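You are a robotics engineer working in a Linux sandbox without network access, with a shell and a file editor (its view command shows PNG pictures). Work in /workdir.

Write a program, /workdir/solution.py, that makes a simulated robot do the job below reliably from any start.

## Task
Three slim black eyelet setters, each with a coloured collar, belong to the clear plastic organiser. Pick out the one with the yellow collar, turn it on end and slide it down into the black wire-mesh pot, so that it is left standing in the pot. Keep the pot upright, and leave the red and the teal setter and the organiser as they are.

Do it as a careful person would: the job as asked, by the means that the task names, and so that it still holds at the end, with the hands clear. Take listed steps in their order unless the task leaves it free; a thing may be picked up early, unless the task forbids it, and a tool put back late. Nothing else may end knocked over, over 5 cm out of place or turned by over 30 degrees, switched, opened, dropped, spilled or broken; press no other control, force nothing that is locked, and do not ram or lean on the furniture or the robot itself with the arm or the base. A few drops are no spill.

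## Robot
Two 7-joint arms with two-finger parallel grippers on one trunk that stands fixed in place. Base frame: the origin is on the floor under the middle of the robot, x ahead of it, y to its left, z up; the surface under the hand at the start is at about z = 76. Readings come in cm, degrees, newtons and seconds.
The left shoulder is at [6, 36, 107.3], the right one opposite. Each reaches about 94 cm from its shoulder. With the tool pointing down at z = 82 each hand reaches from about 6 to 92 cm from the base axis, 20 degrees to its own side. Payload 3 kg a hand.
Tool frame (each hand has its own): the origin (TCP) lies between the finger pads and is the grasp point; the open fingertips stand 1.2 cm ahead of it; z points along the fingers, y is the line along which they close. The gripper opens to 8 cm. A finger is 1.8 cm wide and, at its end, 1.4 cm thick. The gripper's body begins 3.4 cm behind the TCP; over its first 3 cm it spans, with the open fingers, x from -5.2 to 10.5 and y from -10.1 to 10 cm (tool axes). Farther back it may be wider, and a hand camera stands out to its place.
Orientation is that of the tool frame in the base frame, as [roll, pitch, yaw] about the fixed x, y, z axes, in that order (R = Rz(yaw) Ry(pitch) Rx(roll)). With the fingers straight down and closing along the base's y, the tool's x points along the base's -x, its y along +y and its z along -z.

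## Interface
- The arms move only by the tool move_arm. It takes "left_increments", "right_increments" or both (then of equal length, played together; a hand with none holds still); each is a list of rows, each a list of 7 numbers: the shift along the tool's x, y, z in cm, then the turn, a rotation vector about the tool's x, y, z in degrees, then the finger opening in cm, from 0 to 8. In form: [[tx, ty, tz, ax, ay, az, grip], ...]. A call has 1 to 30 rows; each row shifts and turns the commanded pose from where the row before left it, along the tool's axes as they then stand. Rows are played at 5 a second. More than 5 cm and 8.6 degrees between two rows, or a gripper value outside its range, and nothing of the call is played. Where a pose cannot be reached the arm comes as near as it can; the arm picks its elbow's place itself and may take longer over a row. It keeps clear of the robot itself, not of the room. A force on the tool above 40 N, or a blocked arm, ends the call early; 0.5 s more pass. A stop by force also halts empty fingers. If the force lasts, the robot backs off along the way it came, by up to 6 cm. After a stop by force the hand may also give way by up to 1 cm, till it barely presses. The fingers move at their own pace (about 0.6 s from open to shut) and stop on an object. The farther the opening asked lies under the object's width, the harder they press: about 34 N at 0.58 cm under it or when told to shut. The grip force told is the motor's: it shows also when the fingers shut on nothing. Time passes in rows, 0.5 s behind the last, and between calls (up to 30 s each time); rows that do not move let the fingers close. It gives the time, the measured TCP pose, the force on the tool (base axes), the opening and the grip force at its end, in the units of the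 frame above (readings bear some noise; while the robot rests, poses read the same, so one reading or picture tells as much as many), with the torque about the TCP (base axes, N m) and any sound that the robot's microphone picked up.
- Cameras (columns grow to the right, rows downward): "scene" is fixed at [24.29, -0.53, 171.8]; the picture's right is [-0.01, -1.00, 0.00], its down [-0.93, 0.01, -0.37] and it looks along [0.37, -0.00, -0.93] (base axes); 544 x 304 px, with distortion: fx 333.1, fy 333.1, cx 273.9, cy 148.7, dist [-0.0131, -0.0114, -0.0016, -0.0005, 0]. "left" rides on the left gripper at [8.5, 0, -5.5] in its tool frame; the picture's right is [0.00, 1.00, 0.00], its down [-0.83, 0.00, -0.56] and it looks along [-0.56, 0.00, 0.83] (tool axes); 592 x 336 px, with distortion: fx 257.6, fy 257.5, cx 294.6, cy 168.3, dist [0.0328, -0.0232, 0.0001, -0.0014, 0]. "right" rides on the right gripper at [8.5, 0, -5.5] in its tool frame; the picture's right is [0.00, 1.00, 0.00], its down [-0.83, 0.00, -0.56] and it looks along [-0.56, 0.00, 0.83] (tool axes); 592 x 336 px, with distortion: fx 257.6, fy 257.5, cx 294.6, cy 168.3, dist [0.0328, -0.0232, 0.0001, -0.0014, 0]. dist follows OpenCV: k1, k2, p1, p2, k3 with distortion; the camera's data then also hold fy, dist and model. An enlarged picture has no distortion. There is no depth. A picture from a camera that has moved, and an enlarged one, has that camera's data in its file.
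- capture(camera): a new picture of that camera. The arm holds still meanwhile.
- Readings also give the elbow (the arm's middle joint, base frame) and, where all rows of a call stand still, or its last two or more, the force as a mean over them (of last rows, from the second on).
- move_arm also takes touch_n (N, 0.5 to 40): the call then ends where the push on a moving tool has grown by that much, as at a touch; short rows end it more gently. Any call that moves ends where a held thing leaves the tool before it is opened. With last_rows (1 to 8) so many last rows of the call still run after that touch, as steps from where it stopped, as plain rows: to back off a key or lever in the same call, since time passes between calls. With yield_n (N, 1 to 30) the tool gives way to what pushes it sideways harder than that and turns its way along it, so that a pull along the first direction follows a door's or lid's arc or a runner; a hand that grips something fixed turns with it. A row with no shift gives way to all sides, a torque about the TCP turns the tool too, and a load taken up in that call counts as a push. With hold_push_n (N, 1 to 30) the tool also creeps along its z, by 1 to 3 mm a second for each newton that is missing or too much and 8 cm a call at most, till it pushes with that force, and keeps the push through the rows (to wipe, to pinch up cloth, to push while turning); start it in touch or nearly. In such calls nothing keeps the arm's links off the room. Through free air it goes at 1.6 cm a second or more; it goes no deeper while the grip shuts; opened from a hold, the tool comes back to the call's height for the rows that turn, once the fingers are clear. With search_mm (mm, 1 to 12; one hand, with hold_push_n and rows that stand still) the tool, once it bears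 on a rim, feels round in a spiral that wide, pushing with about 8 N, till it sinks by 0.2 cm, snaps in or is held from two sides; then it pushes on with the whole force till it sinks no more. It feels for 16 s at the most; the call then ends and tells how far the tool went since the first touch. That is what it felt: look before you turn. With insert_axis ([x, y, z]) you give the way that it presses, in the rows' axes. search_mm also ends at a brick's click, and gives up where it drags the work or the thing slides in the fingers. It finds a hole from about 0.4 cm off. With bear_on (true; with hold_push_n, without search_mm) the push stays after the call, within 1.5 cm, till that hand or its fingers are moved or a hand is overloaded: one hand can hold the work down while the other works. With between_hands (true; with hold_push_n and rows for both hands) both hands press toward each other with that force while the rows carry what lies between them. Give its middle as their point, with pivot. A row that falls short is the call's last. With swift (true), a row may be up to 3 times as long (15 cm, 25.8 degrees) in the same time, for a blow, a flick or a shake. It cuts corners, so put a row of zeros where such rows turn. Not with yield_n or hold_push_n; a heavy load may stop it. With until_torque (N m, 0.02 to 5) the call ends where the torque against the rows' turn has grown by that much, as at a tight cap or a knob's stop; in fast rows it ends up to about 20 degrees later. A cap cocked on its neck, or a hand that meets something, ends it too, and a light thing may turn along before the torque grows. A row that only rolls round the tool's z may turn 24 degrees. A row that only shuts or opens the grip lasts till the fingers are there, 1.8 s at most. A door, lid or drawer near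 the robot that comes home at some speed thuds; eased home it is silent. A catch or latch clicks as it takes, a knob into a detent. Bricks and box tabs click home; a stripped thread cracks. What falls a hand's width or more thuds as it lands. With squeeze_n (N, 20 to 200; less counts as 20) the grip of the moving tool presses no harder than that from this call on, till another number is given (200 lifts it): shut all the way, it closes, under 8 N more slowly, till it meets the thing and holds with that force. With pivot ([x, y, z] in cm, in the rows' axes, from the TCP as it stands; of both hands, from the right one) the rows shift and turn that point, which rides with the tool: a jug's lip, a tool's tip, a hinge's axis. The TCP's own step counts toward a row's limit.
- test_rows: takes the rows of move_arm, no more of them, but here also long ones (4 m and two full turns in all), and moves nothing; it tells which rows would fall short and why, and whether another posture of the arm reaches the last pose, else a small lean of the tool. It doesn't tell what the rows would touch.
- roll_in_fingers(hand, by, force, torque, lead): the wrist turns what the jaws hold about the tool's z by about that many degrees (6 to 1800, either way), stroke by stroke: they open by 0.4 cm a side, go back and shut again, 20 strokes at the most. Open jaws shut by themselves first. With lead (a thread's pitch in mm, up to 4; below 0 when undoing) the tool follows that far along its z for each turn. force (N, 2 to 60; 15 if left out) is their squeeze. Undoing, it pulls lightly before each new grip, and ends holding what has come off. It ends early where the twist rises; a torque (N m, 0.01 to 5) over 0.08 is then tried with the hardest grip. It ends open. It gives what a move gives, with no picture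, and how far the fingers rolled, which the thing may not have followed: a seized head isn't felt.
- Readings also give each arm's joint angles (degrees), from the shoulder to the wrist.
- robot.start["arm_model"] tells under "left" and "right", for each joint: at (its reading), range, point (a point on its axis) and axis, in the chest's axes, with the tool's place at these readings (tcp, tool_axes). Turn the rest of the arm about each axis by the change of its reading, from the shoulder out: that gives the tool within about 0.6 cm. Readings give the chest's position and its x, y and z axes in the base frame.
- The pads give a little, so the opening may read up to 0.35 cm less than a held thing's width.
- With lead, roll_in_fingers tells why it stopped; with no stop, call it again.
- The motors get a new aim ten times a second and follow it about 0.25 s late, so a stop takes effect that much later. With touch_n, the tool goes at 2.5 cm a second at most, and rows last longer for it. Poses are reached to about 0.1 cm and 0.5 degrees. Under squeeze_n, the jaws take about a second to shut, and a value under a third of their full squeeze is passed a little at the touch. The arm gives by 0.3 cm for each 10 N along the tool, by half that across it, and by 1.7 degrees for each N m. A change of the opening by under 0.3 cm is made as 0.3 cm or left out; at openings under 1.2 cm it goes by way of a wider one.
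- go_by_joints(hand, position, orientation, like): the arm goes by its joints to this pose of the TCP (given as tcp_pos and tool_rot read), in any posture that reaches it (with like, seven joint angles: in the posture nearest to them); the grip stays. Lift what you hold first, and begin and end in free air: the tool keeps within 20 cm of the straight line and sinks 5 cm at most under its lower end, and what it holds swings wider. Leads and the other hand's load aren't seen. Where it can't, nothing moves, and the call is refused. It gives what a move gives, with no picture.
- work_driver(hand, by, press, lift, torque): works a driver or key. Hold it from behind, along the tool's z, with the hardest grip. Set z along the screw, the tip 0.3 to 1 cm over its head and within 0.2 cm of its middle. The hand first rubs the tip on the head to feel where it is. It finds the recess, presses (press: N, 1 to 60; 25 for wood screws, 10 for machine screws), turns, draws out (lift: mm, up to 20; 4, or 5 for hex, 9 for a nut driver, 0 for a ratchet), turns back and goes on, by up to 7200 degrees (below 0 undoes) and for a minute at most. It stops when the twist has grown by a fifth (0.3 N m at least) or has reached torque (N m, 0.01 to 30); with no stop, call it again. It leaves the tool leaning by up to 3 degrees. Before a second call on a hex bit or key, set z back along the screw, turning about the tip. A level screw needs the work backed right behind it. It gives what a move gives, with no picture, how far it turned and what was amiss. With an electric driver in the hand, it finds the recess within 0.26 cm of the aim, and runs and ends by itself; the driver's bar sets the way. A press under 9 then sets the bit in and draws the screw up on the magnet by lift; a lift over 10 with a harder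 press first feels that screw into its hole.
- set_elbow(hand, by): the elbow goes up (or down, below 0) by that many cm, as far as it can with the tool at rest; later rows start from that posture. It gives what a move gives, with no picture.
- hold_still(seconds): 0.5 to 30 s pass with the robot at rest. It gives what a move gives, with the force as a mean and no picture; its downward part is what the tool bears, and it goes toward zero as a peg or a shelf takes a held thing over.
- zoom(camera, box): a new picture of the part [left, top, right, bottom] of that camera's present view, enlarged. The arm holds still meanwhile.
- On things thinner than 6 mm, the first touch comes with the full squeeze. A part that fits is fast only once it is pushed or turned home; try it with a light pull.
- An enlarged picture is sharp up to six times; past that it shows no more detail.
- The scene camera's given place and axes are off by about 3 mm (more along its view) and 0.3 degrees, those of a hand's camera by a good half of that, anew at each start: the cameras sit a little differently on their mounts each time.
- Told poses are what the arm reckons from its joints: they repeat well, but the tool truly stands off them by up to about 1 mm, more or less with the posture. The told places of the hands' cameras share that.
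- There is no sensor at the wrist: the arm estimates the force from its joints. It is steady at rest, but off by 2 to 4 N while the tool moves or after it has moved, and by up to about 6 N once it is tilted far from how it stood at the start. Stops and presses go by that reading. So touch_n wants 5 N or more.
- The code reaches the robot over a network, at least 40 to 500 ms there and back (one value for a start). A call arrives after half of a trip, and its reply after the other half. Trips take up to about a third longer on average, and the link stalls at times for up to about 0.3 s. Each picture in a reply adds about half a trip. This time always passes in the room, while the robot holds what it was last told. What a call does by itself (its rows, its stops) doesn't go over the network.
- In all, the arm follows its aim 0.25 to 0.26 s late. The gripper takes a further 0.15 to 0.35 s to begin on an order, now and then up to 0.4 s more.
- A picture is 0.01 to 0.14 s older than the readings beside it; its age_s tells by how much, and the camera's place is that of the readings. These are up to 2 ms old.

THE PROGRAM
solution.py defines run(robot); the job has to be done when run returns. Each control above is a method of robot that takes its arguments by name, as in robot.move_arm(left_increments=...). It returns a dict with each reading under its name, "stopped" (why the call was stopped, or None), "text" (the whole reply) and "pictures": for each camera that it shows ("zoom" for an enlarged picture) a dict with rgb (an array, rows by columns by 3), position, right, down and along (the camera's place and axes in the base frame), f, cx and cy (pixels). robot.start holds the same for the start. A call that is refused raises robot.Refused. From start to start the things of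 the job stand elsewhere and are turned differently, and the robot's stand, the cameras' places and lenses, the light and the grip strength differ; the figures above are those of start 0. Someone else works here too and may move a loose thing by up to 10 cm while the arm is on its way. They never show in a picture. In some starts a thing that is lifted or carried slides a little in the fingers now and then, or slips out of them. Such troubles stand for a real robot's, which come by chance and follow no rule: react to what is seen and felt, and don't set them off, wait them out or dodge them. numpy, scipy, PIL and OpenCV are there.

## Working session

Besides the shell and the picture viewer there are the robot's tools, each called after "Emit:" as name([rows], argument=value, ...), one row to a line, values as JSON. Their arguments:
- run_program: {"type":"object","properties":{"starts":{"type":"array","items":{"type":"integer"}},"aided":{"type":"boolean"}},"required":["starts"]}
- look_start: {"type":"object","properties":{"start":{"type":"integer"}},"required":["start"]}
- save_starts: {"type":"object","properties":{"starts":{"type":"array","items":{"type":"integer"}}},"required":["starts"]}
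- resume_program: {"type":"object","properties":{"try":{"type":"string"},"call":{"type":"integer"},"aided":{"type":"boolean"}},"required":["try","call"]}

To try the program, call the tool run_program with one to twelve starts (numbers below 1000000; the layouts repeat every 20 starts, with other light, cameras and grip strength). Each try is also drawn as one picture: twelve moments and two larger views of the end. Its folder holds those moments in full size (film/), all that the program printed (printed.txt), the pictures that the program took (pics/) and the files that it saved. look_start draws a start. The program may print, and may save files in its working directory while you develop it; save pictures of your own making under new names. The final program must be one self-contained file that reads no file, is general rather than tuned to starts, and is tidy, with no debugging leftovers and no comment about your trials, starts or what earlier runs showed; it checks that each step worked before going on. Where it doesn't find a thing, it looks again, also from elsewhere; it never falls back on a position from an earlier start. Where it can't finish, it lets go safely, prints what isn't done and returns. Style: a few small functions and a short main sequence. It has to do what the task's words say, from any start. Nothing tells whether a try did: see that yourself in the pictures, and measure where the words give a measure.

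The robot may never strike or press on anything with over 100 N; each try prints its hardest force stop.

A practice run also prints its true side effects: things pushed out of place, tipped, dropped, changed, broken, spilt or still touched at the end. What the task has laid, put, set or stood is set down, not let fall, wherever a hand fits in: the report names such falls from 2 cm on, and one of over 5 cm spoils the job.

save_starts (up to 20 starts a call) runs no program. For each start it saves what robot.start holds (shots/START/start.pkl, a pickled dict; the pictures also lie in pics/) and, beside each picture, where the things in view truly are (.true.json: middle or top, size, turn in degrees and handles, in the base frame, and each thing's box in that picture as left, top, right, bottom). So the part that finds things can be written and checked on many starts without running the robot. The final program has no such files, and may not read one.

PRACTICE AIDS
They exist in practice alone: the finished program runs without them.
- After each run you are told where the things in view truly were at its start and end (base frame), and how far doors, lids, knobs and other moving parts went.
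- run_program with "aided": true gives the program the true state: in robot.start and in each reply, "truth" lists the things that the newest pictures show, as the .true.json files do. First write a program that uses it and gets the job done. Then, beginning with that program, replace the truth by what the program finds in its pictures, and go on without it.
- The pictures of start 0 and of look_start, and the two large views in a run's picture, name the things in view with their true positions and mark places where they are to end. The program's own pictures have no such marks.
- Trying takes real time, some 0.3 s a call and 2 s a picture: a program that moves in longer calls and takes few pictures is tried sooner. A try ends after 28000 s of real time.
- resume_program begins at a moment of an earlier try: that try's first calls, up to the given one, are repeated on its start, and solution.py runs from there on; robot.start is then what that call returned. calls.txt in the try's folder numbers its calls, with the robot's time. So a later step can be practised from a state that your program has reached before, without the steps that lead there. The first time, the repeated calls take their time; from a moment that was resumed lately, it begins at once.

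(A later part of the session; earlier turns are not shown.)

Emit:
run_program(starts=[0,2,5,6,7,8,12,14], aided=true)

```text
start 0: the program ran to its end; ended at 453 s after 289 calls; force stops 0; side effects: none; picture: runs/012_start0/film.png
truly, at the start (base frame, cm): yellow eyelet setter middle [81.5, 6.2, 84.0], turned -90.0 degrees; tool pot middle [51.1, -4.7, 80.9], turned -84.0 degrees; setting mat middle [68.0, -23.5, 76.1], turned -89.0 degrees; eyelet pot lid middle [64.9, -1.1, 78.8], turned -90.0 degrees; torn envelope middle [64.7, 21.0, 78.2], turned -90.0 degrees; green button middle [64.9, 23.2, 77.4], turned -70.0 degrees; gem jar lid middle [62.9, 15.3, 78.2], turned -90.0 degrees; maroon button middle [66.0, 23.1, 77.4], turned -70.0 degrees; purple gem jar middle [64.2, 15.3, 78.2], turned -90.0 degrees; eyelet pot middle [64.7, -1.1, 77.5], turned -90.0 degrees; brad box middle [65.0, 21.2, 76.7], turned -90.0 degrees; topaz gem jar middle [66.2, 15.3, 78.2], turned -90.0 degrees; amber gem jar middle [68.2, 15.3, 78.2], turned -90.0 degrees; eyelet dish middle [70.0, -43.0, 77.2], turned -90.0 degrees; red eyelet setter middle [82.4, 20.8, 84.2], turned -90.0 degrees; pewter flower snap box middle [70.5, -1.2, 77.3], turned -90.0 degrees
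truly, at the end (base frame, cm): yellow eyelet setter middle [69.0, 10.8, 77.0], turned -110.0 degrees; tool pot middle [51.1, -4.7, 80.9], turned -84.0 degrees; green button middle [64.9, 23.2, 77.4], turned -70.0 degrees; torn envelope middle [64.7, 21.0, 78.2], turned -90.0 degrees; eyelet dish middle [70.0, -43.0, 77.2], turned -90.0 degrees; maroon button middle [66.0, 23.1, 77.4], turned -70.0 degrees; brad box middle [64.9, 21.2, 76.7], turned -90.0 degrees; press lever middle [75.1, 59.0, 90.2], turned to -48.0 degrees (shut -48.0, open 1.0); black button middle [67.1, 23.2, 77.3], turned -70.0 degrees; gem jar lid middle [62.9, 15.3, 78.2], turned -90.0 degrees; setting mat middle [68.0, -23.5, 76.1], turned -89.0 degrees; purple gem jar middle [64.2, 15.3, 78.2], turned -90.0 degrees
truly, parts that move: press lever turns from -48 (shut) to 1 (open) degrees: -48 at the start, -48 to -48 on the way, -48 at the end; yellow setter grip slides from 0 (shut) to 40 (open) mm: -0 at the start, -0 to -0 on the way, -0 at the end; organiser lid turns from 0 (shut) to 144 (open) degrees: 144.1 at the start, 144.1 to 144.3 on the way, 144.3 at the end; teal setter grip slides from 0 (shut) to 40 (open) mm: -0 at the start, -0 to -0 on the way, -0 at the end; red setter grip slides from 0 (shut) to 40 (open) mm: -0 at the start, -0 to -0 on the way, -0 at the end; bead scale tare button slides from 0 (shut) to 2 (open) mm: -0 at the start, -0 to -0 on the way, -0 at the end
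Looking afresh: forced drop
Looking afresh: the yellow setter was not found
Looking afresh: the yellow setter was not found
Looking afresh: the yellow setter was not found
Looking afresh: the yellow setter was not found
Looking afresh: the yellow setter was not found
Not done: the yellow setter was not seen standing in the pot.

start 2: the program ran to its end; ended at 146 s after 99 calls; force stops 0; side effects: none; picture: runs/012_start2/film.png
truly, at the start (base frame, cm): yellow eyelet setter middle [81.5, 6.2, 84.0], turned -90.0 degrees; tool pot middle [42.5, -3.0, 80.9], turned 17.0 degrees; torn envelope middle [64.7, 21.0, 78.2], turned -90.0 degrees; maroon button middle [66.0, 23.1, 77.4], turned -70.0 degrees; red eyelet setter middle [82.4, 20.8, 84.2], turned -90.0 degrees; brad box middle [65.0, 21.2, 76.7], turned -90.0 degrees; red setter grip middle [86.0, 20.9, 86.8], slid to -0.0 (shut 0.0, open 4.0); gem jar lid middle [62.9, 15.3, 78.2], turned -90.0 degrees; purple gem jar middle [64.2, 15.3, 78.2], turned -90.0 degrees; topaz gem jar middle [66.2, 15.3, 78.2], turned -90.0 degrees; teal setter grip middle [80.5, 16.5, 83.3], slid to -0.0 (shut 0.0, open 4.0); seed bead bag middle [73.4, 21.2, 78.8], turned -90.0 degrees; teal eyelet setter middle [84.3, 17.3, 85.8], turned 99.0 degrees; amber gem jar middle [68.2, 15.3, 78.2], turned -90.0 degrees; mauve gem jar middle [70.2, 15.3, 78.2], turned -90.0 degrees; leaf charm packet middle [72.5, 21.1, 76.8], turned -90.0 degrees
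truly, at the end (base frame, cm): yellow eyelet setter middle [44.5, -3.0, 81.0], turned -122.0 degrees; tool pot middle [42.5, -3.0, 80.9], turned 17.0 degrees; black eyelet middle [68.4, -43.4, 77.0], turned -90.0 degrees; eyelet dish middle [70.0, -43.0, 77.2], turned -90.0 degrees; nickel eyelet middle [70.3, -41.8, 77.0], turned -90.0 degrees; torn envelope middle [64.7, 21.0, 78.2], turned -90.0 degrees; yellow setter grip middle [45.4, -3.0, 85.4], slid to -0.0 (shut 0.0, open 4.0); brad box middle [64.9, 21.2, 76.7], turned -90.0 degrees; setting mat middle [68.0, -23.5, 76.1], turned -89.0 degrees; gem jar lid middle [62.9, 15.3, 78.2], turned -90.0 degrees; purple gem jar middle [64.2, 15.3, 78.2], turned -90.0 degrees
truly, parts that move: red setter grip slides from 0 (shut) to 40 (open) mm: -0 at the start, -0 to -0 on the way, -0 at the end; teal setter grip slides from 0 (shut) to 40 (open) mm: -0 at the start, -0 to -0 on the way, -0 at the end; press lever turns from -48 (shut) to 1 (open) degrees: -48 at the start, -48 to -48 on the way, -48 at the end; yellow setter grip slides from 0 (shut) to 40 (open) mm: -0 at the start, -0 to 0.1 on the way, -0 at the end; organiser lid turns from 0 (shut) to 144 (open) degrees: 144.1 at the start, 144.1 to 144.6 on the way, 144.6 at the end
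Looking afresh: forced drop
Done.

start 5: the program ran to its end; ended at 507 s after 275 calls; force stops 0; side effects: none; picture: runs/012_start5/film.png
truly, at the start (base frame, cm): yellow eyelet setter middle [81.5, 11.2, 84.0], turned -90.0 degrees; tool pot middle [52.8, -1.1, 80.9], turned 13.0 degrees; setting mat middle [68.0, -18.5, 76.1], turned -89.0 degrees; gem jar lid middle [62.9, 20.3, 78.2], turned -90.0 degrees; purple gem jar middle [64.2, 20.3, 78.2], turned -90.0 degrees; torn envelope middle [64.7, 26.0, 78.2], turned -90.0 degrees; topaz gem jar middle [66.2, 20.3, 78.2], turned -90.0 degrees; amber gem jar middle [68.2, 20.3, 78.2], turned -90.0 degrees; green button middle [64.9, 28.2, 77.4], turned -70.0 degrees; maroon button middle [66.0, 28.1, 77.4], turned -70.0 degrees; brad box middle [65.0, 26.2, 76.7], turned -90.0 degrees; mauve gem jar middle [70.2, 20.3, 78.2], turned -90.0 degrees; teal setter grip middle [80.5, 21.5, 83.3], slid to -0.0 (shut 0.0, open 4.0); rose gem jar middle [72.2, 20.3, 78.2], turned -90.0 degrees; red eyelet setter middle [82.4, 25.8, 84.2], turned -90.0 degrees; bead organiser middle [70.1, 15.0, 78.7], turned -90.0 degrees
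truly, at the end (base frame, cm): yellow eyelet setter middle [40.7, 23.4, 76.7], turned 57.0 degrees; tool pot middle [52.8, -1.1, 80.9], turned 13.0 degrees; yellow setter grip middle [44.4, 21.0, 76.7], slid to -0.0 (shut 0.0, open 4.0); green button middle [64.9, 28.2, 77.4], turned -70.0 degrees; torn envelope middle [64.7, 26.0, 78.2], turned -90.0 degrees; maroon button middle [66.0, 28.2, 77.4], turned -70.0 degrees; brad box middle [64.9, 26.2, 76.7], turned -90.0 degrees; gem jar lid middle [62.9, 20.3, 78.2], turned -90.0 degrees; eyelet dish middle [70.0, -38.0, 77.2], turned -90.0 degrees; purple gem jar middle [64.2, 20.3, 78.2], turned -90.0 degrees; topaz gem jar middle [66.2, 20.3, 78.2], turned -90.0 degrees; bead scale tare button middle [61.4, -66.5, 77.9], slid to -0.0 (shut 0.0, open 0.2); letter charm middle [63.3, 16.6, 76.3], turned -90.0 degrees; amber gem jar middle [68.2, 20.3, 78.2], turned -90.0 degrees
truly, parts that move: teal setter grip slides from 0 (shut) to 40 (open) mm: -0 at the start, -0 to -0 on the way, -0 at the end; yellow setter grip slides from 0 (shut) to 40 (open) mm: -0 at the start, -0 to -0 on the way, -0 at the end; organiser lid turns from 0 (shut) to 144 (open) degrees: 144.1 at the start, 144.1 to 144.4 on the way, 144.4 at the end; red setter grip slides from 0 (shut) to 40 (open) mm: -0 at the start, -0 to -0 on the way, -0 at the end; bead scale tare button slides from 0 (shut) to 2 (open) mm: -0 at the start, -0 to -0 on the way, -0 at the end; press lever turns from -48 (shut) to 1 (open) degrees: -48 at the start, -48 to -48 on the way, -48 at the end
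Looking afresh: forced drop
Looking afresh: the setter is no longer where it was
Looking afresh: the yellow setter was not found
Looking afresh: the yellow setter was not found
Looking afresh: the yellow setter was not found
Not done: the yellow setter was not seen standing in the pot.

start 6: the program ran to its end; ended at 368 s after 209 calls; force stops 0; side effects: none; picture: runs/012_start6/film.png
truly, at the start (base frame, cm): yellow eyelet setter middle [76.5, 6.2, 84.0], turned -90.0 degrees; tool pot middle [49.9, -3.5, 80.9], turned 158.0 degrees; torn envelope middle [59.7, 21.0, 78.2], turned -90.0 degrees; brass button middle [58.6, 22.5, 77.4], turned -70.0 degrees; green button middle [59.9, 23.2, 77.4], turned -70.0 degrees; maroon button middle [61.0, 23.1, 77.4], turned -70.0 degrees; red eyelet setter middle [77.4, 20.8, 84.2], turned -90.0 degrees; black button middle [62.1, 23.1, 77.3], turned -70.0 degrees; red setter grip middle [81.0, 20.9, 86.8], slid to -0.0 (shut 0.0, open 4.0); teal eyelet setter middle [79.3, 17.3, 85.8], turned 99.0 degrees; teal setter grip middle [75.5, 16.5, 83.3], slid to -0.0 (shut 0.0, open 4.0); brad box middle [60.0, 21.2, 76.7], turned -90.0 degrees; gem jar lid middle [57.9, 15.3, 78.2], turned -90.0 degrees; purple gem jar middle [59.2, 15.3, 78.2], turned -90.0 degrees; seed bead bag middle [68.4, 21.2, 78.8], turned -90.0 degrees; topaz gem jar middle [61.2, 15.3, 78.2], turned -90.0 degrees
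truly, at the end (base frame, cm): yellow eyelet setter middle [51.7, -3.3, 81.0], turned -180.0 degrees; tool pot middle [49.9, -3.5, 80.9], turned 158.0 degrees; eyelet dish middle [65.0, -43.0, 77.2], turned -90.0 degrees; green button middle [59.7, 23.3, 77.4], turned -71.0 degrees; torn envelope middle [59.5, 21.1, 78.2], turned -91.0 degrees; press lever middle [70.1, 59.0, 90.2], turned to -48.0 degrees (shut -48.0, open 1.0); maroon button middle [60.7, 23.2, 77.4], turned -71.0 degrees; brad box middle [59.7, 21.3, 76.7], turned -91.0 degrees; setting mat middle [63.0, -23.5, 76.1], turned -89.0 degrees; gem jar lid middle [57.7, 15.0, 78.2], turned -89.0 degrees; purple gem jar middle [59.0, 15.0, 78.2], turned -89.0 degrees; topaz gem jar middle [61.0, 15.0, 78.2], turned -89.0 degrees; yellow setter grip middle [52.7, -3.2, 85.4], slid to -0.0 (shut 0.0, open 4.0); seed bead bag middle [68.1, 21.2, 78.8], turned -91.0 degrees; amber gem jar middle [63.0, 15.1, 78.2], turned -89.0 degrees; leaf charm packet middle [67.2, 21.1, 76.8], turned -91.0 degrees
truly, parts that move: red setter grip slides from 0 (shut) to 40 (open) mm: -0 at the start, -0 to -0 on the way, -0 at the end; teal setter grip slides from 0 (shut) to 40 (open) mm: -0 at the start, -0 to -0 on the way, -0 at the end; press lever turns from -48 (shut) to 1 (open) degrees: -48 at the start, -48 to -48 on the way, -48 at the end; yellow setter grip slides from 0 (shut) to 40 (open) mm: -0 at the start, -0 to 0.3 on the way, -0 at the end; organiser lid turns from 0 (shut) to 144 (open) degrees: 144.1 at the start, 144.1 to 147.8 on the way, 147.8 at the end
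Looking afresh: the setter slipped out of the fingers
Looking afresh: forced drop
Looking afresh: the setter slipped out of the fingers
Done.

start 7: the program ran to its end; ended at 545 s after 338 calls; force stops 0; side effects: none; picture: runs/012_start7/film.png
truly, at the start (base frame, cm): yellow eyelet setter middle [81.5, 1.2, 84.0], turned -90.0 degrees; tool pot middle [49.5, -12.0, 80.9], turned 61.0 degrees; torn envelope middle [64.7, 16.0, 78.2], turned -90.0 degrees; gem jar lid middle [62.9, 10.3, 78.2], turned -90.0 degrees; green button middle [64.9, 18.2, 77.4], turned -70.0 degrees; maroon button middle [66.0, 18.2, 77.4], turned -70.0 degrees; purple gem jar middle [64.2, 10.3, 78.2], turned -90.0 degrees; black button middle [67.1, 18.2, 77.3], turned -70.0 degrees; brad box middle [64.9, 16.2, 76.7], turned -90.0 degrees; topaz gem jar middle [66.2, 10.3, 78.2], turned -90.0 degrees; amber gem jar middle [68.2, 10.3, 78.2], turned -90.0 degrees; mauve gem jar middle [70.2, 10.3, 78.2], turned -90.0 degrees; letter charm middle [63.3, 6.6, 76.3], turned -90.0 degrees; seed bead bag middle [73.4, 16.2, 78.8], turned -90.0 degrees; rose gem jar middle [72.2, 10.3, 78.2], turned -90.0 degrees; leaf charm packet middle [72.5, 16.1, 76.8], turned -90.0 degrees
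truly, at the end (base frame, cm): yellow eyelet setter middle [57.2, -10.0, 76.7], turned 50.0 degrees; tool pot middle [49.5, -12.0, 80.9], turned 61.0 degrees; press lever middle [75.1, 54.0, 90.2], turned to -48.0 degrees (shut -48.0, open 1.0); setting mat middle [68.0, -28.5, 76.1], turned -88.0 degrees; eyelet dish middle [70.0, -48.0, 77.2], turned -90.0 degrees; green button middle [64.9, 18.2, 77.4], turned -70.0 degrees; torn envelope middle [64.7, 16.0, 78.2], turned -90.0 degrees; maroon button middle [66.0, 18.2, 77.4], turned -70.0 degrees; yellow setter grip middle [60.6, -12.9, 76.7], slid to -0.0 (shut 0.0, open 4.0)
truly, parts that move: press lever turns from -48 (shut) to 1 (open) degrees: -48 at the start, -48 to -48 on the way, -48 at the end; yellow setter grip slides from 0 (shut) to 40 (open) mm: -0 at the start, -0 to 0.1 on the way, -0 at the end; organiser lid turns from 0 (shut) to 144 (open) degrees: 144.1 at the start, 144.1 to 144.3 on the way, 144.3 at the end; teal setter grip slides from 0 (shut) to 40 (open) mm: -0 at the start, -0 to -0 on the way, -0 at the end; red setter grip slides from 0 (shut) to 40 (open) mm: -0 at the start, -0 to -0 on the way, -0 at the end
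Looking afresh: forced drop
Looking afresh: the yellow setter was not found
Looking afresh: the yellow setter was not found
Looking afresh: the yellow setter was not found
Looking afresh: the yellow setter was not found
Looking afresh: the yellow setter was not found
Not done: the yellow setter was not seen standing in the pot.

start 8: the program ran to its end; ended at 256 s after 171 calls; force stops 0; side effects: none; picture: runs/012_start8/film.png
truly, at the start (base frame, cm): yellow eyelet setter middle [81.5, 1.2, 84.0], turned -90.0 degrees; tool pot middle [43.1, -13.8, 80.9], turned 76.0 degrees; torn envelope middle [64.7, 16.0, 78.2], turned -90.0 degrees; gem jar lid middle [62.9, 10.3, 78.2], turned -90.0 degrees; purple gem jar middle [64.2, 10.3, 78.2], turned -90.0 degrees; green button middle [64.9, 18.2, 77.4], turned -70.0 degrees; maroon button middle [66.0, 18.2, 77.4], turned -70.0 degrees; topaz gem jar middle [66.2, 10.3, 78.2], turned -90.0 degrees; black button middle [67.1, 18.2, 77.3], turned -70.0 degrees; brad box middle [64.9, 16.2, 76.7], turned -90.0 degrees; amber gem jar middle [68.2, 10.3, 78.2], turned -90.0 degrees; setting mat middle [68.0, -28.5, 76.1], turned -88.0 degrees; red eyelet setter middle [82.4, 15.9, 84.2], turned -90.0 degrees; teal setter grip middle [80.5, 11.5, 83.3], slid to -0.0 (shut 0.0, open 4.0); mauve gem jar middle [70.2, 10.3, 78.2], turned -90.0 degrees; teal eyelet setter middle [84.3, 12.4, 85.8], turned 99.0 degrees
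truly, at the end (base frame, cm): yellow eyelet setter middle [44.9, -13.5, 81.0], turned -90.0 degrees; tool pot middle [43.1, -13.8, 80.9], turned 76.0 degrees; yellow setter grip middle [45.9, -13.3, 85.4], slid to -0.0 (shut 0.0, open 4.0); setting mat middle [68.0, -28.5, 76.1], turned -88.0 degrees; eyelet dish middle [70.0, -48.0, 77.2], turned -90.0 degrees; torn envelope middle [64.7, 16.0, 78.2], turned -90.0 degrees
truly, parts that move: teal setter grip slides from 0 (shut) to 40 (open) mm: -0 at the start, -0 to -0 on the way, -0 at the end; press lever turns from -48 (shut) to 1 (open) degrees: -48 at the start, -48 to -48 on the way, -48 at the end; yellow setter grip slides from 0 (shut) to 40 (open) mm: -0 at the start, -0 to 0.2 on the way, -0 at the end; organiser lid turns from 0 (shut) to 144 (open) degrees: 144.1 at the start, 144.1 to 144.3 on the way, 144.3 at the end; red setter grip slides from 0 (shut) to 40 (open) mm: -0 at the start, -0 to -0 on the way, -0 at the end
Looking afresh: forced drop
Done.

start 12: the program ran to its end; ended at 140 s after 98 calls; force stops 0; side effects: none; picture: runs/012_start12/film.png
truly, at the start (base frame, cm): yellow eyelet setter middle [76.5, 6.2, 84.0], turned -90.0 degrees; tool pot middle [38.9, -10.2, 80.9], turned -95.0 degrees; red setter grip middle [81.0, 20.9, 86.8], slid to -0.0 (shut 0.0, open 4.0); teal eyelet setter middle [79.3, 17.4, 85.8], turned 99.0 degrees; red eyelet setter middle [77.4, 20.9, 84.2], turned -90.0 degrees; teal setter grip middle [75.5, 16.5, 83.3], slid to -0.0 (shut 0.0, open 4.0); organiser lid middle [80.1, 9.9, 85.4], turned to 144.1 degrees (shut 0.0, open 144.0); yellow setter grip middle [80.2, 6.3, 86.5], slid to -0.0 (shut 0.0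, open 4.0); seed bead bag middle [68.4, 21.2, 78.8], turned -90.0 degrees; torn envelope middle [59.7, 21.0, 78.2], turned -90.0 degrees; setting mat middle [63.0, -23.5, 76.1], turned -88.0 degrees; mauve gem jar middle [65.2, 15.3, 78.2], turned -90.0 degrees; amber gem jar middle [63.2, 15.3, 78.2], turned -90.0 degrees; rose gem jar middle [67.2, 15.3, 78.2], turned -90.0 degrees; topaz gem jar middle [61.2, 15.3, 78.2], turned -90.0 degrees; maroon button middle [61.0, 23.2, 77.4], turned -70.0 degrees
truly, at the end (base frame, cm): yellow eyelet setter middle [40.7, -9.9, 81.0], turned -135.0 degrees; tool pot middle [38.9, -10.2, 80.9], turned -95.0 degrees; yellow setter grip middle [41.7, -9.9, 85.4], slid to -0.0 (shut 0.0, open 4.0); eyelet dish middle [65.0, -43.0, 77.2], turned -90.0 degrees; press lever middle [70.1, 59.0, 90.2], turned to -48.0 degrees (shut -48.0, open 1.0); torn envelope middle [59.7, 21.0, 78.2], turned -90.0 degrees; brad box middle [59.9, 21.2, 76.7], turned -90.0 degrees; setting mat middle [63.0, -23.5, 76.1], turned -88.0 degrees; gem jar lid middle [57.9, 15.3, 78.2], turned -90.0 degrees; purple gem jar middle [59.2, 15.3, 78.2], turned -90.0 degrees; topaz gem jar middle [61.2, 15.3, 78.2], turned -90.0 degrees; amber gem jar middle [63.2, 15.3, 78.2], turned -90.0 degrees; seed bead bag middle [68.4, 21.2, 78.8], turned -90.0 degrees; leaf charm packet middle [67.5, 21.1, 76.8], turned -90.0 degrees; letter charm middle [58.3, 11.6, 76.3], turned -90.0 degrees
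truly, parts that move: red setter grip slides from 0 (shut) to 40 (open) mm: -0 at the start, -0 to -0 on the way, -0 at the end; teal setter grip slides from 0 (shut) to 40 (open) mm: -0 at the start, -0 to -0 on the way, -0 at the end; organiser lid turns from 0 (shut) to 144 (open) degrees: 144.1 at the start, 144.1 to 144.2 on the way, 144.2 at the end; yellow setter grip slides from 0 (shut) to 40 (open) mm: -0 at the start, -0 to -0 on the way, -0 at the end; press lever turns from -48 (shut) to 1 (open) degrees: -48 at the start, -48 to -48 on the way, -48 at the end
  results = [sum_labels(input * grids[dir].astype(float), labels, index) / normalizer
Looking afresh: forced drop
Done.

start 14: the program ran to its end; ended at 194 s after 113 calls; force stops 0; side effects: none; picture: runs/012_start14/film.png
truly, at the start (base frame, cm): yellow eyelet setter middle [86.5, 1.2, 84.0], turned -90.0 degrees; tool pot middle [48.7, -20.6, 80.9], turned 165.0 degrees; gem jar lid middle [67.9, 10.3, 78.2], turned -90.0 degrees; purple gem jar middle [69.2, 10.3, 78.2], turned -90.0 degrees; topaz gem jar middle [71.2, 10.3, 78.2], turned -90.0 degrees; torn envelope middle [69.7, 16.0, 78.2], turned -90.0 degrees; amber gem jar middle [73.2, 10.3, 78.2], turned -90.0 degrees; teal setter grip middle [85.5, 11.5, 83.3], slid to -0.0 (shut 0.0, open 4.0); mauve gem jar middle [75.2, 10.3, 78.2], turned -90.0 degrees; teal eyelet setter middle [89.3, 12.4, 85.8], turned 99.0 degrees; red eyelet setter middle [87.4, 15.9, 84.2], turned -90.0 degrees; green button middle [69.9, 18.2, 77.4], turned -70.0 degrees; maroon button middle [71.0, 18.2, 77.4], turned -70.0 degrees; rose gem jar middle [77.2, 10.3, 78.2], turned -90.0 degrees; bead organiser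 middle [75.1, 5.0, 78.7], turned -90.0 degrees; brad box middle [69.9, 16.2, 76.7], turned -90.0 degrees
truly, at the end (base frame, cm): yellow eyelet setter middle [50.5, -20.3, 81.0], turned -88.0 degrees; tool pot middle [48.7, -20.6, 80.9], turned 165.0 degrees; yellow setter grip middle [51.5, -19.9, 85.3], slid to -0.0 (shut 0.0, open 4.0)
truly, parts that move: teal setter grip slides from 0 (shut) to 40 (open) mm: -0 at the start, -0 to -0 on the way, -0 at the end; yellow setter grip slides from 0 (shut) to 40 (open) mm: -0 at the start, -0 to 0.2 on the way, -0 at the end; organiser lid turns from 0 (shut) to 144 (open) degrees: 144.1 at the start, 144.1 to 144.5 on the way, 144.5 at the end; red setter grip slides from 0 (shut) to 40 (open) mm: -0 at the start, -0 to -0 on the way, -0 at the end
Looking afresh: the setter slipped out of the fingers
Done.
```

```bash
cd /workdir && ls && cat part_see.py
```

```text
brief.py
build.sh
dev.py
explore_aided.py
part_dev.py
part_move.py
part_move_old.py
part_see.py
part_see_old.py
pics
plans.py
runs
sheet.py
shots
solution.py
start0
t1.py
t2.py
t3.py
t4.py
t5.py
t6.py
t7.py
t8.py
v
"""Stand the yellow-collared eyelet setter in the wire-mesh pot.

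One hand picks the setter up by its middle and passes it to the other, which takes
it end-on by its grip, lowers it to the pot's floor and lets go.  Lengths are in cm.
"""
from collections import namedtuple
from contextlib import suppress
from itertools import product

import cv2
import numpy as np
from scipy import ndimage
from scipy.spatial.transform import Rotation

TABLE_Z = 76.0
POT_RADIUS, POT_HEIGHT, POT_FLOOR = 3.9, 9.8, 0.35
ORGANISER_DEPTH, ORGANISER_WIDTH, ORGANISER_HEIGHT, LID_SLOPE = 16.6, 29.6, 5.4, 0.73
# The setter's parts: from and to (measured from its tip), and radius.
COLLAR, SPRING, GRIP = (0.8, 2.85, 0.69), (3.3, 9.3, 0.47), (9.7, 11.8, 0.69)
COLLAR_AT, LENGTH = 1.82, 12.5
X, Y, Z = np.eye(3)

DOWN = Rotation.from_rotvec(np.pi * Y)
CAMERA, SIGHT = np.array([8.5, 0, -5.5]), np.array([-0.56, 0, 0.83])
# Points on the front of the gripper's body and camera, and on its fingers.
GRIPPER = np.array([[x, y, -3.4] for x in np.linspace(-5.2, 10.5, 7) for y in range(-10, 11, 2)
                    if x < 5.3 or abs(y) < 5] + [[x, y, 0] for x in (-0.9, 0.9) for y in (-3, 3)])
CARRY_Z, CLEAR_Z = 95.0, 100.0
SEARCH_PLACES = (73, 6), (51, -10), (52, 20), (73, -20), (59, -34), (73, 30)
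POT_SEEN, SETTER_GLIMPSED, SETTER_SEEN = 0.6, 0.25, 0.38
ROUNDS = 16

# A hold is the distance from the tip, the depth in the jaws, the angle from the tool's z
# to the tip and the offset sideways.
END_HOLD = np.array([11.2, 0, 0, 0])
# A grasp is the distance from the tip, the hand's lean along the setter, its lean sideways,
# its twist about the vertical, and whether its camera is on the tip's side (1) or the grip's.
GRASPS = np.array(list(product((5, 7, 1.5, 11.1), (0, -0.3, 0.3, 0.65), (0, -0.14, 0.14, -0.28, 0.28),
                               (0, -0.3, 0.3, -0.6, 0.6), (1, -1))))
GRASP_WEIGHTS = np.array([0.15, 1.5, 1.5, 6, 0.4])

Setter = namedtuple("Setter", "collar axis score")  # the axis runs from tip to grip
Pot = namedtuple("Pot", "foot score")


def unit(v):
    return v / np.maximum(np.linalg.norm(v, axis=-1, keepdims=True), 1e-9)


def point_on(setter, distance):
    """The point of the setter's axis at this distance from its tip."""
    return setter.collar + (distance - COLLAR_AT) * setter.axis


def ring(radius, count):
    angle = np.arange(count) * 2 * np.pi / count
    return radius * np.stack([np.cos(angle), np.sin(angle), 0 * angle], -1)


# ---------------------------------------------------------------- seeing

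class View:
    """A picture with its camera, as maps of log brightness, blackness, texture and yellowness."""

    def __init__(self, picture):
        self.position = np.asarray(picture["position"], float)
        self.axes = np.array([picture[k] for k in ("right", "down", "along")], float)
        self.focal = np.array([picture["f"], picture.get("fy", picture["f"])])
        self.centre = np.array([picture["cx"], picture["cy"]])
        self.k1, self.k2 = picture.get("dist", (0, 0))[:2]
        log = np.log(cv2.GaussianBlur(picture["rgb"].astype(np.float32), (0, 0), 0.6) + 5)
        self.light = log.mean(axis=2)
        self.black = np.clip((np.median(self.light) - self.light - 0.1) / 0.7, 0, 1)
        detail = np.abs(self.light - cv2.GaussianBlur(self.light, (0, 0), 1.2))
        self.texture = np.tanh(cv2.GaussianBlur(detail, (0, 0), 1.0) / 0.1)
        tint = log[..., :2] - log[..., 1:]
        tint -= np.clip(np.median(tint, axis=(0, 1)), -0.05, 0.1)
        red, yellow = tint[..., 0], tint[..., 1]
        self.yellow = (np.clip((yellow - 0.1) / 0.35, 0, 1)
                       * np.clip(2 - np.abs(red - 0.23 * yellow) / 0.09, 0, 1)
                       * np.clip((self.light - 3.3) / 0.4, 0, 1))

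    def sample(self, image, points):
        """The image's values at points of the room; NaN outside the picture."""
        local = (points - self.position) @ self.axes.T
        flat = local[..., :2] / np.maximum(local[..., 2:], 1e-3)
        r2 = np.minimum((flat ** 2).sum(-1, keepdims=True), 2)
        pixel = flat * (1 + self.k1 * r2 + self.k2 * r2 ** 2) * self.focal + self.centre
        return ndimage.map_coordinates(image, [pixel[..., 1], pixel[..., 0]], order=1, cval=np.nan)

    def ray(self, pixel):
        flat = (pixel - self.centre) / self.focal
        r2 = flat @ flat
        return unit(np.append(flat / (1 + self.k1 * r2 + self.k2 * r2 ** 2), 1) @ self.axes)

    def pixel_size(self, points):
        return np.linalg.norm(points - self.position, axis=-1, keepdims=True) / self.focal[0]


def outline_step(view, image, collars, axes, part, blur):
    """Image just inside minus just outside the outline of a part, for many poses at once."""
    start, end, radius = part
    middle = collars + ((start + end) / 2 - COLLAR_AT) * axes
    sight = unit(middle - view.position)
    side = unit(np.cross(axes, sight))
    ahead = np.cross(sight, side)
    bulge = np.cross(side, axes) * np.sign(-(axes * sight).sum(-1, keepdims=True))
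    half = (end - start) / 2 * axes
    gap = np.maximum(1.2 * view.pixel_size(middle), blur)
    places = [(k * half + s * radius * side, s * side)
              for k in np.linspace(-0.75, 0.75, 3 if part != SPRING else 9) for s in (-1, 1)]
    if part != SPRING:
        places += [(e * (half + 0.8 * radius * bulge) + s * 0.55 * radius * side, e * ahead)
                   for e in (-1, 1) for s in (-1, 1)]
    edge, normal = np.moveaxis(np.array(places), 1, 0)
    return np.nan_to_num(view.sample(image, middle + edge - np.minimum(gap, radius) * normal)
                         - view.sample(image, middle + edge + gap * normal))


def part_scores(view, collars, axes, blur):
    """How well a yellow collar, and a dark spring and grip, show at these poses (0 to 1 each)."""
    collar = outline_step(view, view.yellow, collars, axes, COLLAR, blur).mean(0)
    spring, grip = (np.tanh(-outline_step(view, view.light, collars, axes, part, blur) / 0.4).mean(0)
                    for part in (SPRING, GRIP))
    black = outline_step(view, view.black, collars, axes, GRIP, blur).mean(0)
    coils = outline_step(view, view.texture, collars, axes, SPRING, blur + 0.3).mean(0)
    return np.maximum(collar, 0), np.maximum(0.15 * spring + 0.45 * coils + 0.2 * grip + 0.3 * black, 0)


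def setter_score(views, collars, axes, blur):
    collar, body = np.moveaxis([part_scores(v, collars, axes, blur) for v in views], 1, 0)
    return ((collar + body) / 4 + collar * body / 2).mean(0)


def climb(score, guess, spread, rounds=20):
    """The parameters near a guess that maximise score(parameters, blur), and their score."""
    random = np.random.default_rng(0)
    best, cover = np.asarray(guess, float), np.diag(np.square(spread))
    for blur in np.geomspace(0.45, 0.03, rounds):
        tries = np.vstack([best, random.multivariate_normal(best, cover, 400)])
        elite = tries[np.argsort(score(tries, blur))[-40:]]
        cover = 0.8 * np.cov(elite.T) + 0.25 * cover
        best = elite.mean(0)
    return best, float(score(best[None], 0.2)[0])


def refine_setter(views, guess):
    """The best fit near a guess; a setter close to the table is taken to lie on it."""
    def score(poses, blur):
        return setter_score(views, poses[:, :3], unit(poses[:, 3:]), blur)
    pose, spread = np.append(guess.collar, guess.axis), np.repeat([0.4, 0.07], 3)
    if all(point_on(guess, end)[2] < TABLE_Z + 2 for end in (0, LENGTH)):
        pose[2::3], spread[2::3] = (TABLE_Z + COLLAR[2], 0), 0
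    pose, value = climb(score, pose, spread)
    return Setter(pose[:3], unit(pose[3:]), value)


def yellow_spots(views, count):
    """Places over the work area at which the views agree on a yellow spot of a collar's size."""
    spots = []
    for view in views:
        labels, n = ndimage.label(cv2.GaussianBlur(view.yellow, (0, 0), 1.2) > 0.4)
        for row, column in ndimage.center_of_mass(view.yellow, labels, range(1, n + 1)):
            ray = view.ray(np.array([column, row]))
            line = view.position + np.arange(6, 120, 0.4)[:, None] * ray
            line = line[np.all(np.abs(line - [60, -2, TABLE_Z + 7]) < [31, 40, 7], axis=1)]
            if len(line) == 0:
                continue
            value = 0
            for other in views:
                core, around = (other.sample(other.yellow, line[:, None] + ring(r, 8) @ other.axes)
                                for r in (0.35, 1.8))
                value += np.sqrt(np.maximum(np.nan_to_num(core.mean(1) - 1.5 * around.mean(1)), 0))
            spots.append((value.max(), line[value.argmax()]))
    kept = []
    for _, spot in sorted(spots, key=lambda s: -s[0]):
        if all(np.linalg.norm(spot - other) > 1 for other in kept):
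            kept.append(spot)
    return kept[:count]


def find_setter(views, ignore=()):
    """The best-fitting setter in these views, or None."""
    height = np.linspace(-1, 1, 2000)
    turn = np.arange(2000) * np.pi * (3 - np.sqrt(5))
    axes = np.stack([np.cos(turn), np.sin(turn), 0 * turn], -1) * np.sqrt(1 - height ** 2)[:, None]
    axes[:, 2] = height
    guesses = []
    for spot in yellow_spots(views, 12):
        if all(np.linalg.norm(spot - place) > 2 for place in ignore):
            value = setter_score(views, spot[None], axes, 0.5)
            value[spot[2] + (LENGTH - COLLAR_AT) * height < TABLE_Z - 1] = 0
            guesses.append(Setter(spot, axes[value.argmax()], value.max()))
    fits = [refine_setter(views, g) for g in sorted(guesses, key=lambda g: -g.score)[:3]]
    return max(fits, key=lambda fit: fit.score, default=None)


def pot_score(view, feet, blur):
    """From 0 to 1: a thin dark rim above a dark round floor, for pots at these places."""
    def light(radius, height):
        outward = ring(1, 32)
        return view.sample(view.light, feet[:, None] + radius * outward + height * Z)

    def darker(dark, bright):
        return np.nan_to_num(np.tanh((bright - dark) / 0.3)).mean(1)

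    gap = (0.25 + np.maximum(blur, 1.2 * view.pixel_size(feet)))[:, None]
    rim = light(POT_RADIUS, POT_HEIGHT - 0.3)
    outer = darker(rim, light(POT_RADIUS + gap, POT_HEIGHT - 0.3))
    inner = darker(rim, light(POT_RADIUS - gap, POT_HEIGHT - 0.3))
    floor = darker(light(POT_RADIUS - gap / 2, POT_FLOOR), light(POT_RADIUS + gap, POT_FLOOR))
    middle = darker(light(POT_RADIUS / 2, POT_FLOOR), light(POT_RADIUS * 2, POT_FLOOR))
    return (np.maximum(outer, 0) * np.maximum(floor + middle, 0) / 2) ** 0.5 * 0.7 + 0.6 * inner


def find_pot(view, middle, reach):
    """The best-fitting pot within reach of a point."""
    def score(places, blur):
        return pot_score(view, np.column_stack([places, np.full(len(places), TABLE_Z)]), blur)
    steps = np.arange(-reach, reach, 0.5)
    grid = np.stack(np.meshgrid(middle[0] + steps, middle[1] + steps), -1)
    guess = grid.reshape(-1, 2)[np.argmax([score(row, 0.4) for row in grid])]
    place, value = climb(score, guess, [0.3, 0.3], rounds=6)
    return Pot(np.append(place, TABLE_Z), value)


def fit_held(views, tool, guess):
    """The setter's pose in the fingers.  The pads leave it free to slide along its axis and to
    turn between them."""
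    def poses(holds):
        ahead = np.sin(holds[:, 2:3]) * X + np.cos(holds[:, 2:3]) * Z
        collars = (holds[:, :1] - COLLAR_AT) * ahead + holds[:, 1:2] * np.cross(ahead, Y) + holds[:, 3:] * Y
        return tool.shifted(collars).position, -tool.rotation.apply(ahead)

    def score(holds, blur):
        seen = sum(sum(part_scores(v, *poses(holds), blur)) for v in views)
        return seen - 0.03 * (((holds - guess) / [1.0, 0.15, 0.12, 0.5]) ** 2).sum(1)
    hold, value = climb(score, guess, [0.8, 0.15, 0.2, 0.15])
    collar, axis = poses(hold[None])
    return Setter(collar[0], axis[0], value), hold
```

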